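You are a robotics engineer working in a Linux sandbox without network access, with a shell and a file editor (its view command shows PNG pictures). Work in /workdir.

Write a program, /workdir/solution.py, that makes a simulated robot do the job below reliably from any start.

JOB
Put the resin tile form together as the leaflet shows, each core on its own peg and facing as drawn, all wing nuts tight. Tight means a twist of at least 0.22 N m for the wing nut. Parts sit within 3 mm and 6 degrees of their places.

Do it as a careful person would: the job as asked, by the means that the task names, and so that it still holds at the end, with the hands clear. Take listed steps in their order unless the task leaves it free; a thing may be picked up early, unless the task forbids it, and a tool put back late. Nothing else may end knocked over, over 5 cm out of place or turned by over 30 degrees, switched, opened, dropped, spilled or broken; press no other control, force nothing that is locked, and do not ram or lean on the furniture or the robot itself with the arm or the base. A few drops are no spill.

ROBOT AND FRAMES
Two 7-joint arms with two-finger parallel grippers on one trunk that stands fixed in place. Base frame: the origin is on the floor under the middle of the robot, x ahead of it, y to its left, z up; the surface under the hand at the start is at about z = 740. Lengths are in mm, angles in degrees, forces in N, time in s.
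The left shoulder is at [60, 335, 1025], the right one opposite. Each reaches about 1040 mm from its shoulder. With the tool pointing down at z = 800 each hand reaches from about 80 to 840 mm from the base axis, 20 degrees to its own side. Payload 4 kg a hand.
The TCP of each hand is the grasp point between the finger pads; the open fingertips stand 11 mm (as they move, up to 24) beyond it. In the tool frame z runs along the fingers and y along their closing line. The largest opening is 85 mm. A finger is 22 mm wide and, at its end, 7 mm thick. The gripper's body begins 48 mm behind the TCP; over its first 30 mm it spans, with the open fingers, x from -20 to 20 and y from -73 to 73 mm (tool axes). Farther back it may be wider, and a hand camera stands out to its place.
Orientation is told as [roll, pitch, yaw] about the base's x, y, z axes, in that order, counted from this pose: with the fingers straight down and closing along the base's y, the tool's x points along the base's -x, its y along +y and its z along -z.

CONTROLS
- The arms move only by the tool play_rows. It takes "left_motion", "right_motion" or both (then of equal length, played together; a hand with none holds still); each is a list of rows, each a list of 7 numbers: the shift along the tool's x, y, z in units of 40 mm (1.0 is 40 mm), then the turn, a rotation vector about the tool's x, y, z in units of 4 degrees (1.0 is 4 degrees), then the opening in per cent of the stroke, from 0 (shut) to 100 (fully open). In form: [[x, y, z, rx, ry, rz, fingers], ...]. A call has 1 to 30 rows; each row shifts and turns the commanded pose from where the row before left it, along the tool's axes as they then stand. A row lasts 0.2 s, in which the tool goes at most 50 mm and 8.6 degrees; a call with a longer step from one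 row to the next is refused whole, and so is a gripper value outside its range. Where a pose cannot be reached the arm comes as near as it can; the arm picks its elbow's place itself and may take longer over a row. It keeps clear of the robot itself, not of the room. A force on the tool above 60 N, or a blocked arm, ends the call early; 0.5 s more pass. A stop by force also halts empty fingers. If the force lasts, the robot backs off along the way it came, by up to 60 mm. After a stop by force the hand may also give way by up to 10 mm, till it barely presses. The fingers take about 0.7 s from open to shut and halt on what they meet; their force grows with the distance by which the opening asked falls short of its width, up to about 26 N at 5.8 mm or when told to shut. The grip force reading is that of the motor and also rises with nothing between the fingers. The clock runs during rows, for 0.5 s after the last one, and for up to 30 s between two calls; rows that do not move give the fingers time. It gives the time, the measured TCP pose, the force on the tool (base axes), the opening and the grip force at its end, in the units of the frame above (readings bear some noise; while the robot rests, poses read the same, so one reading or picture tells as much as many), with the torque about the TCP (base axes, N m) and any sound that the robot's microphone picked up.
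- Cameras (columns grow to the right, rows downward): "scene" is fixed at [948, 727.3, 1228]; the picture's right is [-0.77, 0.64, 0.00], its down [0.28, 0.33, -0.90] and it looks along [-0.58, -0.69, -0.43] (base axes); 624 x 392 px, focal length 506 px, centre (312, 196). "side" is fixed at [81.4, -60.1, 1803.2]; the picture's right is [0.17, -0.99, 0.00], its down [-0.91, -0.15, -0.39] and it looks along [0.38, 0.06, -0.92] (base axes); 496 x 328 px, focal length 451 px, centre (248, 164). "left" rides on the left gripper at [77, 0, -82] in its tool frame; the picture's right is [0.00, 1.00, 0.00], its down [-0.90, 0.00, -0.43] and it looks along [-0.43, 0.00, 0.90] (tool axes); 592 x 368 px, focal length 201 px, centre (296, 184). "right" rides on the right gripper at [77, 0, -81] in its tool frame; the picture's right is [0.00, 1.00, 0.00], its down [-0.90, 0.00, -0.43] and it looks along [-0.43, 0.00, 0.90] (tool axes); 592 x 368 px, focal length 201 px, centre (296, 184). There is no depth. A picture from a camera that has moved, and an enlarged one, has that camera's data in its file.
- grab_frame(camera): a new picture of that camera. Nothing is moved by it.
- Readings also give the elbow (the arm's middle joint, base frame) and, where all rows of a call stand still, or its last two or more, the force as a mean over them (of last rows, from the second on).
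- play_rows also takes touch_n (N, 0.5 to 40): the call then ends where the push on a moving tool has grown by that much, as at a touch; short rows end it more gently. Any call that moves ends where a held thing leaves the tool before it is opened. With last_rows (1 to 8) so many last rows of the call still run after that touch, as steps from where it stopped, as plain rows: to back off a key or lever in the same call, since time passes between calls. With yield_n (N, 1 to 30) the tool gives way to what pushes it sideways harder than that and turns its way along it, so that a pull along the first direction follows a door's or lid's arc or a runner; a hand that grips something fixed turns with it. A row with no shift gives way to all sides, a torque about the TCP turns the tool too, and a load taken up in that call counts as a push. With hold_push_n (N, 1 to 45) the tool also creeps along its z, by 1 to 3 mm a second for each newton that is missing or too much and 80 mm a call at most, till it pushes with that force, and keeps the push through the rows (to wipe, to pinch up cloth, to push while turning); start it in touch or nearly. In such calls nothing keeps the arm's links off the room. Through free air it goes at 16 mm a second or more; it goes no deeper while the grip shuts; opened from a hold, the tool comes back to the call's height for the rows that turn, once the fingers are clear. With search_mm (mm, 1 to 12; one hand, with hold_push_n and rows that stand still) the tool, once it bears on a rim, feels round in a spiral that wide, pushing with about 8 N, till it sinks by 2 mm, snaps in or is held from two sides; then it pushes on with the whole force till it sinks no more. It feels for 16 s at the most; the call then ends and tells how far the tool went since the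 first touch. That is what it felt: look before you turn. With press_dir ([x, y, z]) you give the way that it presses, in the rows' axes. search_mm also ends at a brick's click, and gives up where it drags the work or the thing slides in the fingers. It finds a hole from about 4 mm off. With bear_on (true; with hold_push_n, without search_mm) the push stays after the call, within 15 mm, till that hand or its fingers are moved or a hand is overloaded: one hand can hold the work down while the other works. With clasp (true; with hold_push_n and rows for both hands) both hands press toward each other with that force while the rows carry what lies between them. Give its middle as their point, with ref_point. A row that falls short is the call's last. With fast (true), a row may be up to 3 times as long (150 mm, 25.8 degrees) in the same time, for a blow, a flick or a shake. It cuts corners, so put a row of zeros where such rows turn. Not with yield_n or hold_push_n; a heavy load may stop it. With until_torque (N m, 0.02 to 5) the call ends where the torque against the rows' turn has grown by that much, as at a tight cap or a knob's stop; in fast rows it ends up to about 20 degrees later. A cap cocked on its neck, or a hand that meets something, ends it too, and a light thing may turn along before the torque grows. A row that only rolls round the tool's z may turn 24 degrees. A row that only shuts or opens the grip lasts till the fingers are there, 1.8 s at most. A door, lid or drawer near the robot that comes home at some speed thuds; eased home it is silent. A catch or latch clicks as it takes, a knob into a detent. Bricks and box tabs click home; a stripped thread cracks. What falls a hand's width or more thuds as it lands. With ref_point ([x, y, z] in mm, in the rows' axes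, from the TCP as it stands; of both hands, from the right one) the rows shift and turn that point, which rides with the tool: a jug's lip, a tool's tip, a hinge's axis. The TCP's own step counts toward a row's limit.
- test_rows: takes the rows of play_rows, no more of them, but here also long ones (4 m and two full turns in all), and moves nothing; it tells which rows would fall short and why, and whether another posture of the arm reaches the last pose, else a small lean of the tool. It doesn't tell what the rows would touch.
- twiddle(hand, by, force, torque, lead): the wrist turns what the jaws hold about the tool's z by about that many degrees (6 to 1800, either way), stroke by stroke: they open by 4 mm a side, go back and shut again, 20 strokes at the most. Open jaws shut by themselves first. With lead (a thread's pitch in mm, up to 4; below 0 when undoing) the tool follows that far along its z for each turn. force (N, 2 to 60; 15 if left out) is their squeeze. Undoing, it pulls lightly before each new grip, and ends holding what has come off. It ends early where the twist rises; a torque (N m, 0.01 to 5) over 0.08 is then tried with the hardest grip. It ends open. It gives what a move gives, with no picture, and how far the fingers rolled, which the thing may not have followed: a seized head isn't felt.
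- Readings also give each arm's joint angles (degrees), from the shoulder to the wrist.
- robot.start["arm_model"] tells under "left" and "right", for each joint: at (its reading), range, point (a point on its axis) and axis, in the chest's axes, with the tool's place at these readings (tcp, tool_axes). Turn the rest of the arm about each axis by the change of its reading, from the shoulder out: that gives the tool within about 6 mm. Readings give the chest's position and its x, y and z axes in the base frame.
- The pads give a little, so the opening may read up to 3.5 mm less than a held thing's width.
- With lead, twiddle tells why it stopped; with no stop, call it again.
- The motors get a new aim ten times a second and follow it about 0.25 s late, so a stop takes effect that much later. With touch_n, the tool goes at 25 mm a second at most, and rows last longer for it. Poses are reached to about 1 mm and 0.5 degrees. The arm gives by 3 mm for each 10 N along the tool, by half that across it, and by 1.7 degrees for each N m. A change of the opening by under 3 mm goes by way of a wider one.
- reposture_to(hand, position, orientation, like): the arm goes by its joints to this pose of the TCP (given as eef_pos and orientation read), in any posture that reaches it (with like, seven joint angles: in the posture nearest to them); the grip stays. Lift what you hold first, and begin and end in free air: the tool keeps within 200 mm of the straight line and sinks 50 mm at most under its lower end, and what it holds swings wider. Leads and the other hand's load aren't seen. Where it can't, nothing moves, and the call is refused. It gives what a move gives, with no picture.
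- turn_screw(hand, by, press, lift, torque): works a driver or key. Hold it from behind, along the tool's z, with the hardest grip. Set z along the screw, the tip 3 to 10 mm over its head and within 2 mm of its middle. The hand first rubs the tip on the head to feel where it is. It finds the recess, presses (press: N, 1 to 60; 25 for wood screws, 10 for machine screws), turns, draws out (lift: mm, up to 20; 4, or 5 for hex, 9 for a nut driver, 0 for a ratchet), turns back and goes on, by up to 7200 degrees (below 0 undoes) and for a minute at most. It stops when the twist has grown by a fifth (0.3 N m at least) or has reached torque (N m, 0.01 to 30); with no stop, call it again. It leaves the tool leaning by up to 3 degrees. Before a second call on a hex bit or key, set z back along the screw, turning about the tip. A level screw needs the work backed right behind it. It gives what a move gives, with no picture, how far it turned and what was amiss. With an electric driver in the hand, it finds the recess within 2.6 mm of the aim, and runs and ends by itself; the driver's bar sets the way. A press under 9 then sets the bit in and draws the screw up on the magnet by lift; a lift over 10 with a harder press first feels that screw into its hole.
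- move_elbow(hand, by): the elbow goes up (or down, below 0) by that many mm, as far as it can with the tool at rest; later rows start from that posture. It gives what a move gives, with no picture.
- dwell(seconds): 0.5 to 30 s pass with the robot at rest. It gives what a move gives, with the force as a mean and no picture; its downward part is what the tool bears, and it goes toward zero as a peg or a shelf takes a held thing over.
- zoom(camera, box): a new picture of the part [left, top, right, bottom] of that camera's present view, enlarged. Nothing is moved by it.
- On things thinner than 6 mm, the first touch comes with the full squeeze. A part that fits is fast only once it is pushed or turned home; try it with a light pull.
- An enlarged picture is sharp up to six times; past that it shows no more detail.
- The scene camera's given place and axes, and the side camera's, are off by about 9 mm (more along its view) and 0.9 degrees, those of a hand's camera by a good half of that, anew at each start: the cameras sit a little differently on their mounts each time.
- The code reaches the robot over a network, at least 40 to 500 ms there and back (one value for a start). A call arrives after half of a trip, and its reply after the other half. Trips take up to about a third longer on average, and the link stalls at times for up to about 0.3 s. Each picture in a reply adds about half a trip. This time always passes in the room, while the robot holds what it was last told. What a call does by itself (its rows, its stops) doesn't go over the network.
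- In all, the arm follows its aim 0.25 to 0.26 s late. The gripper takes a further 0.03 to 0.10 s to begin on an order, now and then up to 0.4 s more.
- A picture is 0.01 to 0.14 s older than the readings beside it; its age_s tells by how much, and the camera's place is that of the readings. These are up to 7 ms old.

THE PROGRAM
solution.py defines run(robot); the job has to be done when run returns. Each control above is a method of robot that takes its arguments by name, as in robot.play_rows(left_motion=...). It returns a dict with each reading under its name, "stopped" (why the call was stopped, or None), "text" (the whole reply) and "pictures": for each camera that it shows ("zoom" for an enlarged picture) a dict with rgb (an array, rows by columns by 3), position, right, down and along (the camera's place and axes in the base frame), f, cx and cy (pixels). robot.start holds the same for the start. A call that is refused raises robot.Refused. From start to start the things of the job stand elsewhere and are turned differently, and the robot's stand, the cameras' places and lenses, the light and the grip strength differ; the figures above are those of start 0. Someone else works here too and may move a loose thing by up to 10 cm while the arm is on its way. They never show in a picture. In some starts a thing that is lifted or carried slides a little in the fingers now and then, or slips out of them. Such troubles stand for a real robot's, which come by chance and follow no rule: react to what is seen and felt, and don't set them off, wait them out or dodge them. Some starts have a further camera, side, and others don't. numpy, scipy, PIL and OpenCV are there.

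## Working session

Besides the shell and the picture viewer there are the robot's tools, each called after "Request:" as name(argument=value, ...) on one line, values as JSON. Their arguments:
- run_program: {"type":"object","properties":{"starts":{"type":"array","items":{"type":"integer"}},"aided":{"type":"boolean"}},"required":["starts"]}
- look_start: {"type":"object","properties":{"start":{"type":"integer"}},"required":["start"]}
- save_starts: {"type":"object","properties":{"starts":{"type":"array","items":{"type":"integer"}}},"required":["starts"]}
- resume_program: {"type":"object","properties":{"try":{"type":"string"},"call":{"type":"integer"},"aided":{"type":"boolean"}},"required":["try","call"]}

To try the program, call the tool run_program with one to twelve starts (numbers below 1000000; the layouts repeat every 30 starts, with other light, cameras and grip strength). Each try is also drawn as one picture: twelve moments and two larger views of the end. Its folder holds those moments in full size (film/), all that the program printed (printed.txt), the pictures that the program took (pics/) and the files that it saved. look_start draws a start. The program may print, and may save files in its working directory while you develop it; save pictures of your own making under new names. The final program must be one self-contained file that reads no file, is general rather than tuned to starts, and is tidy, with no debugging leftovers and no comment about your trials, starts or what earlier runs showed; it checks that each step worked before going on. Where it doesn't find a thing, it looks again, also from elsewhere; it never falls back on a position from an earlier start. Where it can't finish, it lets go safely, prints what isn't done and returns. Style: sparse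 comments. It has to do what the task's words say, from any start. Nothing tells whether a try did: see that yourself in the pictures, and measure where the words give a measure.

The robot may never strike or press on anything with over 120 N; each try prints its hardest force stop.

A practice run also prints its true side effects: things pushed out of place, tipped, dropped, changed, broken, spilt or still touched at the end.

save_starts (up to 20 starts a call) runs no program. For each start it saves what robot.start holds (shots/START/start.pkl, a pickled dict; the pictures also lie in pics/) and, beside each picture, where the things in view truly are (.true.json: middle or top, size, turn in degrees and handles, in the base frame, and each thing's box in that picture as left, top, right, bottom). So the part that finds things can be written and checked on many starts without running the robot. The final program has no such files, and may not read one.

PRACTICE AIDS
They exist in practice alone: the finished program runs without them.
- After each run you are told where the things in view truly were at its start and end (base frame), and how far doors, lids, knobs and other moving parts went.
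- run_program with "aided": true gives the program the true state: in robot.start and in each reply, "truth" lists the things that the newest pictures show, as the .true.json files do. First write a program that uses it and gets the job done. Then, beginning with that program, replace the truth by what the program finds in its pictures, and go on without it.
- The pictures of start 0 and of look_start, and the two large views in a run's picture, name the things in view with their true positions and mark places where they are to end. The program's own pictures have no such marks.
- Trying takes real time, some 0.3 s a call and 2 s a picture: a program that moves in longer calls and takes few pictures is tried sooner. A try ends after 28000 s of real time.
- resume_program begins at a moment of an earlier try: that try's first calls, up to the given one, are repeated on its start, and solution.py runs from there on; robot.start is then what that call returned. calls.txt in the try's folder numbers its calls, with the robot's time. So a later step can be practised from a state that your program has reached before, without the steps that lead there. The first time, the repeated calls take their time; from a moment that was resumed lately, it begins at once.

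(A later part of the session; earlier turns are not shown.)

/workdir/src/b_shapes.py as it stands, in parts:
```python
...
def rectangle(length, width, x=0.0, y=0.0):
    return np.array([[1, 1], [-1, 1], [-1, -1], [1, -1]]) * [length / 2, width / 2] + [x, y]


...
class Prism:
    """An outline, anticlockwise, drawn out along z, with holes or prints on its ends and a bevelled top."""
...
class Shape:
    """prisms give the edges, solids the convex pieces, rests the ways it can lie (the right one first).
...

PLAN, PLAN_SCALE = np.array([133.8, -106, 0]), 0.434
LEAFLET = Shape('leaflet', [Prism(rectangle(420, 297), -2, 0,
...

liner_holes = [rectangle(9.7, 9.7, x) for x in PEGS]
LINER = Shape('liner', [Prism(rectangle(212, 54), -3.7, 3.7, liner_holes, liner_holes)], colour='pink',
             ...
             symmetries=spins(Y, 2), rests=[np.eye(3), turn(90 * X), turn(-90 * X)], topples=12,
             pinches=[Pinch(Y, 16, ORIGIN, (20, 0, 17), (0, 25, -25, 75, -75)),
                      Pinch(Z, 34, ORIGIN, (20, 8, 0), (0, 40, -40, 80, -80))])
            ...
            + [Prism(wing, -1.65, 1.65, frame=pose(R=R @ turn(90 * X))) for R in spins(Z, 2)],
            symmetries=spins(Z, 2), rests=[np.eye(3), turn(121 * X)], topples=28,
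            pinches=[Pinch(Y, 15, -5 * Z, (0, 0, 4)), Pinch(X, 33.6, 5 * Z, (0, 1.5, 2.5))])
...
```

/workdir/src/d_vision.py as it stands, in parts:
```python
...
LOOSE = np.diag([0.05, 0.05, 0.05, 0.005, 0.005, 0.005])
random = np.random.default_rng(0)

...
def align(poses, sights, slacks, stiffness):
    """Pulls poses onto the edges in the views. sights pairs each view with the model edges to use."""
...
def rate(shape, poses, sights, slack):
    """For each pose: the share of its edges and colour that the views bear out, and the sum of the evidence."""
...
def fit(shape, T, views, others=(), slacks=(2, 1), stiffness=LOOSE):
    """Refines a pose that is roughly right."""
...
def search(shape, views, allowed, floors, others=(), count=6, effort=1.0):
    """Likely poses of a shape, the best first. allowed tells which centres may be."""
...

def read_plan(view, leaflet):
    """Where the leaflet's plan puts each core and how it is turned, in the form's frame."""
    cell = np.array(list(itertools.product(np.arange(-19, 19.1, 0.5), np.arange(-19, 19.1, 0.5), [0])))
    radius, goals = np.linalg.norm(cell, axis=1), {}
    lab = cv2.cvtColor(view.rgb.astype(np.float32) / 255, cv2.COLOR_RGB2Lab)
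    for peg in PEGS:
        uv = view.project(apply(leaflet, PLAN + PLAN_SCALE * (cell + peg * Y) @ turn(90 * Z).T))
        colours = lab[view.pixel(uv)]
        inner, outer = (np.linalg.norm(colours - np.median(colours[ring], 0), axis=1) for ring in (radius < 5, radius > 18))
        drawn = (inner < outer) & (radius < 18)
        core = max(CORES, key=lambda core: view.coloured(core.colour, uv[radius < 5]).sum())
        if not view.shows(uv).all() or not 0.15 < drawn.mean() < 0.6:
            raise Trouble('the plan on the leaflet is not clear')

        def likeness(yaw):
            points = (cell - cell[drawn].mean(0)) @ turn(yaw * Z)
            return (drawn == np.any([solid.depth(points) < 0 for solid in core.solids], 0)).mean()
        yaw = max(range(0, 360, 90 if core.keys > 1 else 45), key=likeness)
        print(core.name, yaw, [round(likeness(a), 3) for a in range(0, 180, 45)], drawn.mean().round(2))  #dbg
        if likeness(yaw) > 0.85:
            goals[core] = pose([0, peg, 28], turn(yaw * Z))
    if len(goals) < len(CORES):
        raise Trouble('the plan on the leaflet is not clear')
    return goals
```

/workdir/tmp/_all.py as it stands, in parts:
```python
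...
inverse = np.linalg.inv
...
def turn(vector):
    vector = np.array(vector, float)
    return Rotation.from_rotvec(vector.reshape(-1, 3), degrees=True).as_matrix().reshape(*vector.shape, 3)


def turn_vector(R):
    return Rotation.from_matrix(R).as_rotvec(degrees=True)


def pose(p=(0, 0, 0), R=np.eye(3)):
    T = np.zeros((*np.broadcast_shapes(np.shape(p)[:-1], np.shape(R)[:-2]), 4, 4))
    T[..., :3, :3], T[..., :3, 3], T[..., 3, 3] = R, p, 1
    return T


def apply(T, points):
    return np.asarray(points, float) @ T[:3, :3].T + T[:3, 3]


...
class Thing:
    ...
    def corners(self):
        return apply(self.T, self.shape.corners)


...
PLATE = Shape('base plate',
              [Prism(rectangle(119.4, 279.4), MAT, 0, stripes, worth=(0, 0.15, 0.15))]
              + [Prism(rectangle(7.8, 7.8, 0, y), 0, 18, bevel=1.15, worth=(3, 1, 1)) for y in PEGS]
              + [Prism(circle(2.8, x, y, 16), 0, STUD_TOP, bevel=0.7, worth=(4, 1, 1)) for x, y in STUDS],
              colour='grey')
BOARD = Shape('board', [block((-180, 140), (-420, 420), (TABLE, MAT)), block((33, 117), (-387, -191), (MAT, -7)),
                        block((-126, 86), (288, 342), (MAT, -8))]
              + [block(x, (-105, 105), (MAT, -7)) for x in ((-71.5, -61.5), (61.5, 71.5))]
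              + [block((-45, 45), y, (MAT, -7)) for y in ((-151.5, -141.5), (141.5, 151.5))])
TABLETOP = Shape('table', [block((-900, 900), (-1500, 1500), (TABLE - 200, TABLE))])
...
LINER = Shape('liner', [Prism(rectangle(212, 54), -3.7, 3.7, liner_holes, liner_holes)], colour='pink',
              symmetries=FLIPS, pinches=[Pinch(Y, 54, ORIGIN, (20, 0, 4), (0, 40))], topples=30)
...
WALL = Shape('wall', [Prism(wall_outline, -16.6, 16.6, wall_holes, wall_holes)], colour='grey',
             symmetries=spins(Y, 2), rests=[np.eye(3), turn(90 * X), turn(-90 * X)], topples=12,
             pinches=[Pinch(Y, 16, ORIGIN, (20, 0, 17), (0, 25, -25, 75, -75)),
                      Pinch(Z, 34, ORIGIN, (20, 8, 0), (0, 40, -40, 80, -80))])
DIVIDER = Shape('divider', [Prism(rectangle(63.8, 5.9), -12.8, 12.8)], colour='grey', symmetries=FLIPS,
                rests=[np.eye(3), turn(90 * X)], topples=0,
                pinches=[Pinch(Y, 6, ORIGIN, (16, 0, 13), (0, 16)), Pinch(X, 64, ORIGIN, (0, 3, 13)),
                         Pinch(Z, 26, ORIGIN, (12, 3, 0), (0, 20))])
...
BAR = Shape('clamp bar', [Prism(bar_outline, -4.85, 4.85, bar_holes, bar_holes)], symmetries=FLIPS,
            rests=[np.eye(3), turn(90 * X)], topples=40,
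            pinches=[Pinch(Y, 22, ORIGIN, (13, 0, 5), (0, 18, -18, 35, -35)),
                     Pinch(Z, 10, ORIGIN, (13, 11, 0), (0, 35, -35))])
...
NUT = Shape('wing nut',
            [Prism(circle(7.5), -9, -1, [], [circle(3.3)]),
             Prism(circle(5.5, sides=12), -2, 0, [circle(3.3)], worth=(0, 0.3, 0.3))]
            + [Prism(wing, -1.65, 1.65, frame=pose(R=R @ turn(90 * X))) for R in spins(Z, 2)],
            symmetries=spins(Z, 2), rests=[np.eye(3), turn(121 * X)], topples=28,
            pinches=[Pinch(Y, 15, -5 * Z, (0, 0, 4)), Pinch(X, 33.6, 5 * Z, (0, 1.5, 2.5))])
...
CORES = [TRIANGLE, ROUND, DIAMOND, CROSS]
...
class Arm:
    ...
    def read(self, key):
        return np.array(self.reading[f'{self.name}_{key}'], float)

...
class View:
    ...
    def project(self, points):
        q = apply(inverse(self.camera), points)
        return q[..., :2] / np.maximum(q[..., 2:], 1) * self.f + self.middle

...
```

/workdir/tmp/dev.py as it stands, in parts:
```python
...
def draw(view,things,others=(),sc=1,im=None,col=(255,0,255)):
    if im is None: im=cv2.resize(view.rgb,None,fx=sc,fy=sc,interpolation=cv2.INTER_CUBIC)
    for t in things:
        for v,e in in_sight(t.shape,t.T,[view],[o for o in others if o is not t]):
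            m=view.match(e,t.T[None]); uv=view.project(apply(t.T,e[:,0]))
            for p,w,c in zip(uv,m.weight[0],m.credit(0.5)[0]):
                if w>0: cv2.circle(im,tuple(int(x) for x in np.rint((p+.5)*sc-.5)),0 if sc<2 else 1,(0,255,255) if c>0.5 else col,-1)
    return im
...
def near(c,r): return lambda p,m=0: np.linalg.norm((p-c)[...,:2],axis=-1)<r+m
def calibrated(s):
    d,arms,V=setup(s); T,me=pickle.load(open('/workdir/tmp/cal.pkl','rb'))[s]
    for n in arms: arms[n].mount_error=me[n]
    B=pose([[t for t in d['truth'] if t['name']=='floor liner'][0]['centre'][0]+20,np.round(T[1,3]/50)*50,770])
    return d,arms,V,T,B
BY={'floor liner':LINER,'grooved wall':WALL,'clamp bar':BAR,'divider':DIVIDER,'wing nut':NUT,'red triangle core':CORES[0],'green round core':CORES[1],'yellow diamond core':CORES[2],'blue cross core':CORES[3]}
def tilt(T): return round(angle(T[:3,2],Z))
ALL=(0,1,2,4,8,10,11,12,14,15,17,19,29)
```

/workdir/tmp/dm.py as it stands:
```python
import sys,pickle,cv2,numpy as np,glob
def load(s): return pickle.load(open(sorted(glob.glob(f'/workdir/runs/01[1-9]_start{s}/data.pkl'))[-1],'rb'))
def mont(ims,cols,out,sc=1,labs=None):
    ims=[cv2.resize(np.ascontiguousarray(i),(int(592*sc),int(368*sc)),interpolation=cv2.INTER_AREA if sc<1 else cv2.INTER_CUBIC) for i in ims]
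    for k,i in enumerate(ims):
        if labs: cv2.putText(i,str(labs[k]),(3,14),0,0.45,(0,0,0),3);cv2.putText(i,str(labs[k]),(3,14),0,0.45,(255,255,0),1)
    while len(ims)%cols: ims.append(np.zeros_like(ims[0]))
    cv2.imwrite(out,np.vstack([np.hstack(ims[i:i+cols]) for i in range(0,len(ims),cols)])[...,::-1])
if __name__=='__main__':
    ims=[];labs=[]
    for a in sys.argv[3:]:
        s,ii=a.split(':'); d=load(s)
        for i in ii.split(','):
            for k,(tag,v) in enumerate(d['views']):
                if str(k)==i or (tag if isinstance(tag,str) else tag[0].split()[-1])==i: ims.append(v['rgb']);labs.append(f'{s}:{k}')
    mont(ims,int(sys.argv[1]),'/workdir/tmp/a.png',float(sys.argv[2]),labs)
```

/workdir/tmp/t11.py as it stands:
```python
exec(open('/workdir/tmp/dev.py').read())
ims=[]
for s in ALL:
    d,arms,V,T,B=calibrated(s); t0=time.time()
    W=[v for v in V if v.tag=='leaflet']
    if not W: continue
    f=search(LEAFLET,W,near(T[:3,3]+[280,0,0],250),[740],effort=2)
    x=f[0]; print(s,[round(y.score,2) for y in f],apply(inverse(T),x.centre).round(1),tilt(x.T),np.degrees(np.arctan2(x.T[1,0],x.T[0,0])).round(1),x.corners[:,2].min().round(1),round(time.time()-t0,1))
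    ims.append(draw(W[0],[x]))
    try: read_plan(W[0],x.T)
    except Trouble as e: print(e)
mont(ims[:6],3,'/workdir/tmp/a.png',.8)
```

```bash
cd /workdir; python - <<'E'
p='/workdir/src/b_shapes.py'; s=open(p).read()
a=s.index("PLAN, PLAN_SCALE"); b=s.index("liner_holes =")
s=s[:a]+'''PLAN, PLAN_SCALE = np.array([133.8, -104.7, 0]), 0.434
prints = [rectangle(121, 51.8, *PLAN[:2])] + [rectangle(*size, 0, -11.7) for size in ((401, 88), (134, 263), (401, 263))]
LEAFLET = Shape('leaflet', [Prism(rectangle(420, 301.5), -4, 0, prints, worth=(1, 1, 0))], rests=[turn(60 * X)])

'''+s[b:]
s=s.replace("topples=28,","topples=36,")
s=s.replace("(0, 25, -25, 75, -75)","(0, 25, -25, 50, -50, 75, -75)")
open(p,'w').write(s)
p='/workdir/src/d_vision.py'; s=open(p).read()
s=s.replace("random = np.random","LEVEL = np.diag([0.05, 0.05, 20, 200, 200, 0.005])\nrandom = np.random")
s=s.replace('''def read_plan(''','''def find_leaflet(view, plate):
    """The leaflet leans on its stand somewhere behind the plate and faces it."""
    grid = np.array(list(itertools.product(range(200, 400, 8), range(-160, 161, 8), range(-120, -59, 3))))
    poses = plate @ pose(grid * [1, 1, 0] + 105 * Z, turn(grid[:, 2:] * Z) @ LEAFLET.rests[0])
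    sights = [(view, LEAFLET.sketch)]
    scores = np.concatenate([rate(LEAFLET, part, sights, 4)[1] for part in np.array_split(poses, 8)])
    poses = align(poses[np.argsort(-scores)[:100]], sights, (6, 5, 4, 3, 2, 1.5, 1, 1), LEVEL)
    return fit(LEAFLET, poses[rate(LEAFLET, poses, sights, 0.8)[1].argmax()], [view], stiffness=LEVEL)


def read_plan(''')
open(p,'w').write(s)
p='/workdir/tmp/t11.py'; s=open(p).read()
s=s.replace("f=search(LEAFLET,W,near(T[:3,3]+[280,0,0],250),[740],effort=2)","f=[find_leaflet(W[0],T)]").replace("[round(y.score,2) for y in f]","round(x.score,2)")
open(p,'w').write(s)
E
sed -i 's/\[round(likeness(a), 3) for a in range(0, 180, 45)\], drawn.mean().round(2))/np.round([likeness(a) for a in range(0, 360, 90 if core.keys > 1 else 45)][:2 + core.keys], 2), end=" ")/' src/d_vision.py; python tmp/t11.py
```

```text
0 0.55 [285.6 -25.3 106.2] 60 -84.4 741.8 2.7
red core 270 [0.89 0.87 0.91 0.95] green core 0 [0.94 0.94 0.94 0.94] yellow core 0 [0.94 0.91 0.94] blue core 0 [0.93 0.89 0.93] 1 0.63 [296.6 -38.1 106.2] 60 -89.0 743.5 2.3
red core 270 [0.89 0.85 0.88 0.96] green core 0 [0.94 0.94 0.94 0.94] yellow core 0 [0.95 0.91 0.95] blue core 0 [0.94 0.9  0.94] 2 0.6 [304.3 -15.4 106. ] 60 -86.7 742.5 2.2
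red core 270 [0.9  0.86 0.89 0.95] green core 0 [0.95 0.95 0.95 0.95] yellow core 0 [0.94 0.91 0.94] blue core 0 [0.93 0.9  0.93] 4 0.71 [306.9   6.7 106.7] 61 -79.3 742.7 1.9
red core 270 [0.88 0.84 0.87 0.96] green core 0 [0.96 0.96 0.96 0.96] yellow core 0 [0.95 0.91 0.95] blue core 0 [0.94 0.9  0.94] 8 0.56 [259.3 -65.7 106.2] 60 -87.4 741.0 1.7
red core 270 [0.91 0.87 0.89 0.95] green core 0 [0.94 0.94 0.94 0.94] yellow core 0 [0.95 0.91 0.95] blue core 0 [0.93 0.9  0.93] 10 0.65 [294.6  30.9 106.2] 60 -85.7 741.7 1.6
red core 270 [0.89 0.85 0.88 0.96] green core 0 [0.96 0.96 0.96 0.96] yellow core 0 [0.95 0.91 0.95] blue core 0 [0.94 0.91 0.94] 11 0.53 [292.7 -35.7 106.2] 60 -91.7 741.1 1.9
red core 270 [0.89 0.84 0.89 0.95] green core 0 [0.95 0.95 0.95 0.95] yellow core 0 [0.94 0.91 0.94] blue core 0 [0.94 0.89 0.94] 12 0.68 [287.8   8.  106.2] 60 -99.5 743.2 1.8
red core 270 [0.87 0.84 0.88 0.97] green core 0 [0.96 0.96 0.96 0.96] yellow core 0 [0.96 0.91 0.96] blue core 0 [0.95 0.91 0.95] 14 0.77 [285.2  61.8 107.1] 60 -94.6 742.0 1.8
red core 270 [0.88 0.84 0.87 0.96] green core 0 [0.97 0.97 0.97 0.97] yellow core 0 [0.95 0.9  0.95] blue core 0 [0.95 0.91 0.95] 15 0.54 [297.6  42.3 115.3] 60 -83.8 750.2 1.5
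red core 90 [0.84 0.87 0.85 0.84] red core 0 [0.77 0.71 0.71 0.74] red core 0 [0.77 0.7  0.71 0.76] red core 0 [0.74 0.74 0.74 0.74] the plan on the leaflet is not clear
17 0.71 [302.9  52.2 105.5] 60 -96.8 741.7 1.9
red core 270 [0.87 0.84 0.88 0.94] green core 0 [0.97 0.97 0.97 0.97] yellow core 0 [0.95 0.9  0.95] blue core 0 [0.94 0.9  0.94] 19 0.59 [313.2 -17.8 105.7] 60 -81.6 742.1 1.9
red core 270 [0.89 0.86 0.89 0.96] green core 0 [0.95 0.95 0.95 0.95] yellow core 0 [0.94 0.91 0.94] blue core 0 [0.94 0.9  0.94] 29 0.65 [293.8  32.6 106. ] 60 -89.9 741.6 1.7
red core 270 [0.89 0.85 0.89 0.96] green core 0 [0.96 0.96 0.96 0.96] yellow core 0 [0.96 0.91 0.96] blue core 0 [0.95 0.91 0.95] 
```

```bash
cd /workdir; sed -i 's/sights, (6, 5, 4, 3, 2, 1.5, 1, 1), LEVEL)/sights, (3, 2.5, 2, 2, 1.5, 1, 1, 1), LEVEL)/; s/rate(LEAFLET, part, sights, 4)/rate(LEAFLET, part, sights, 3)/; s/np.argsort(-scores)\[:100\]/np.argsort(-scores)[:200]/; s/\[view\], stiffness=LEVEL)/[view], (), (1,), LEVEL)/' src/d_vision.py; python tmp/t11.py | grep -oE "(^| )[0-9]+ 0\.[0-9]+ \[[^]]*\]|not clear"; cat > tmp/t5.py <<'E'
exec(open('/workdir/tmp/dev.py').read())
for s in [int(a) for a in sys.argv[1:]] or ALL:
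    d,arms,V,T,B=calibrated(s); t0=time.time()
    S=[v for v in V if v.tag=='survey']; b=fit(BOARD,T,S,[Thing(PLATE,T)],(4,2,1),LEVEL)
    lf=find_leaflet([v for v in V if v.tag=='leaflet'][0],T)
    others=[b,Thing(PLATE,T),lf]
    def allowed(p,m=0):
        q=apply(inverse(B),p); return (abs(q[...,0])<225+m)&(abs(q[...,1])<600)&(q[...,2]>-32)&(q[...,2]<30)
    line=f'{b.score:.2f} {(b.centre-B[:3,3]).round(1)} {turn_vector(b.T[:3,:3]).round(2)}'
    for sh,n in ((LINER,1),(WALL,2),(DIVIDER,5),*[(c,1) for c in CORES],(BAR,2),(NUT,4)):
        f=search(sh,S,allowed,[740,755,762] if sh is LINER else [740,755],others,count=3*n+3)
        tr=[np.array(t['centre']) for t in d['truth'] if BY[t['name']] is sh]; keep=[]
        for x in f:
            if all(np.linalg.norm(x.centre-k.centre)>12 for k in keep): keep.append(x)
        line+=' | '+sh.name[:3]
        for x in keep[:n+1]:
            e=min(np.linalg.norm(x.centre-c) for c in tr); line+=f' {x.score*100:.0f}'+(f'({e:.0f})' if e<12 else '*')
        others+=[x for x in keep[:n] if x.score>0.45]
    print(s,line,round(time.time()-t0),flush=True)
E
(python tmp/t5.py 0 1 2 4 8 10 29 > tmp/o1.txt &  python tmp/t5.py 11 12 14 15 17 19 > tmp/o2.txt; wait); cat tmp/o1.txt tmp/o2.txt
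```

```text
0 0.55 [285.6 -25.3 106.2]
 1 0.63 [296.6 -38.1 106.3]
 2 0.6 [304.3 -15.4 106. ]
 4 0.71 [307.    6.7 106.6]
 8 0.56 [259.3 -65.7 106.3]
 10 0.65 [294.6  30.9 106.2]
 11 0.53 [292.8 -35.7 106.1]
 12 0.68 [287.8   8.  106.2]
 14 0.71 [284.8  61.9 106.6]
 15 0.54 [297.6  42.3 115.4]
not clear
17 0.71 [303.   52.2 105.5]
 19 0.59 [312.2 -14.4 106.1]
 29 0.65 [293.9  32.6 106. ]
0 0.67 [ 0.5 -0.4 -0.9] [ 0.03  0.27 -0.07] | lin 36(1) 23* | wal 97(1) 93(2) 76* | div 83* 88(2) 89(1) 83(1) 89(1) 97(11) | red 83(4) 48* | gre 83(2) 58* | yel 65(1) | blu 74(1) | cla 85* 91* 83(12) | win 56(2) 54(2) 51* 64* 52
1 0.64 [-0.8  1.8  0. ] [-0.04  0.12  0.11] | lin 52(2) | wal 94(2) 74* 74* | div 87(2) 83(1) 71(6) 74* 94(3) 55* | red 72(5) 25* | gre 89(2) | yel 37* 31* | blu 46(7) | cla 77(2) 93(2) 40* | win 45* 64* 0* 29* 32* 57
2 0.66 [-1.  -0.2  0. ] [0.04 0.12 0.05] | lin 42(2) 12* | wal 81(3) 91(4) 61* | div 90(3) 88(2) 77* 89(2) 93(5) 85* | red 74(5) | gre 84(1) 80* | yel 33* 28* | blu 29* 31* | cla 55* 48* 0* | win 54* 45* 0* 54
4 0.55 [-0.8  1.9  0. ] [-0.04  0.09 -0.05] | lin 43(2) 31* | wal 96(1) 80(7) 64* | div 91(1) 89(1) 94* 78(7) 81* 88(4) | red 85(2) 33* | gre 21* 15* | yel 39* 39* | blu 14* 14* | cla 55* 40* 0* | win 54(2) 50(7) 35* 49
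8 0.64 [ 1.9 -0.3 -1. ] [-0.01 -0.23 -0.02] | lin 45(2) 36* | wal 94(2) 93(3) 70* | div 90(1) 88(1) 84(2) 67* 64* 87* | red 75(5) | gre 49(3) 35* | yel 30* 12* | blu 19* 25* | cla 69* 76* 58* | win 55* 47* 41* 0* 0* 45
10 0.63 [-0.5  2.9 -0.3] [-0.06  0.06  0.08] | lin 35(3) 8* | wal 84(2) 78(2) 64* | div 87* 89(1) 82(9) 89* 60* 59* | red 11* 19* | gre 18* 15* | yel 53(7) 41* | blu 81(2) 72(11) | cla 48* 40* 0* | win 52(2) 42* 41* 0* 0* 45
29 0.65 [ 0.3  1.5 -1. ] [-0.12  0.1   0.02] | lin 49(2) 31* | wal 96(1) 72* 72* | div 87(1) 73(7) 74(10) 94(3) 96* | red 74(3) | gre 0* 8* | yel 81(2) 60* | blu 13* 8* | cla 94(1) 54* 49* | win 50(2) 43
11 0.70 [ 1.1 -1.4 -1.3] [ 0.04  0.24 -0.02] | lin 52(7) | wal 84(2) 68* | div 91(3) 90(3) 72* 85(3) 58* 51* | red 69(3) 9* | gre 9* 20* | yel 26* 23* | blu 75(2) | cla 70* 56* 76* | win 45(2) 63* 64* 51* 43* 52
12 0.70 [ 0.8 -0.8 -0.2] [0.04 0.03 0.01] | lin 48(4) 26* | wal 80(3) 70* 69* | div 79* 90(2) 88(1) 82* 86* 71* | red 84(4) 38* | gre 84(3) | yel 34* 28* | blu 6* 12* | cla 52* 45* 26* | win 58(2) 51(3) 56
14 0.72 [ 1.5 -0.7 -1.4] [-0.    0.11  0.02] | lin 54(1) | wal 96(1) 69* 68* | div 89(3) 86(3) 86* 97* 91* 70* | red 9* 16* | gre 74(3) | yel 48* 45* | blu 16* 2* | cla 92(7) 52* 46* | win 64* 65(5) 53
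15 0.66 [ 0.  -0.1 -0.4] [0.04 0.24 0.01] | lin 47(4) 26* | wal 93(1) 77* 70* | div 91(1) 88(2) 72* 87(3) 75* 65* | red 35* 8* | gre 82(2) | yel 52(6) 55* | blu 7* 11* | cla 92(2) 70(2) 56* | win 49(1) 51* 0* 9* 14* 48
17 0.55 [-0.9 -0.3  0.4] [0.08 0.24 0.04] | lin 47(2) 0* | wal 95(3) 87(3) 64* | div 92(3) 87(3) 83(8) 76* 82* 86(9) | red 30* 7* | gre 60(2) | yel 34* 32* | blu 67(7) | cla 51* 58* 52* | win 47(4) 54(10) 51(6) 67* 40* 45
19 0.69 [ 0.2  0.3 -0.2] [-0.01  0.17 -0.  ] | lin 58(1) | wal 90(2) 87* 65* | div 89* 90(1) 89(2) 63* 81* 94(5) | red 87(3) 40* | gre 58(4) 37* | yel 52(3) 36* | blu 79(5) | cla 68* 68* 54* | win 61* 48* 49* 48* 34* 45
```

```bash
cd /workdir; cat > tmp/t13.py <<'E'
exec(open('/workdir/tmp/dev.py').read())
ims=[];labs=[]
for s in (0,10):
    d,arms,V,T,B=calibrated(s)
    S=[v for v in V if v.tag=='survey']; b=fit(BOARD,T,S,[Thing(PLATE,T)],(4,2,1),LEVEL)
    others=[b,Thing(PLATE,T),Thing(TABLETOP,T)]
    def allowed(p,m=0):
        q=apply(inverse(B),p); return (abs(q[...,0])<225+m)&(abs(q[...,1])<600)&(q[...,2]>-32)&(q[...,2]<30)
    for sh,n in ((LINER,1),(WALL,2),(DIVIDER,5),(BAR,2)):
        f=search(sh,S,allowed,[740,755,762] if sh is LINER else [740,755],others,count=3*n+3)
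        tr=[np.array(t['centre']) for t in d['truth'] if BY[t['name']] is sh]; keep=[]
        for x in f:
            if all(np.linalg.norm(x.centre-k.centre)>12 for k in keep): keep.append(x)
        for x in keep[:n+1]:
            e=min(np.linalg.norm(x.centre-c) for c in tr)
            if e>8 and sh in(DIVIDER,BAR) and x.score>.5:
                v=min(S,key=lambda v:np.abs(v.project(x.centre)/v.size-.5).max()); m=v.project(x.centre)
                ims.append(cv2.getRectSubPix(draw(v,[x],others,sc=2),(480,300),tuple(m*2))); labs.append(f'{s} {sh.name} {x.score:.2f} ev{x.evidence:.0f} z{x.corners[:,2].min():.0f} t{tilt(x.T)}')
        others+=[x for x in keep[:n] if x.score>0.3]
mont(ims[:12],4,'/workdir/tmp/a.png',.6,labs)
E
python tmp/t13.py
```

```text
(no output)
```

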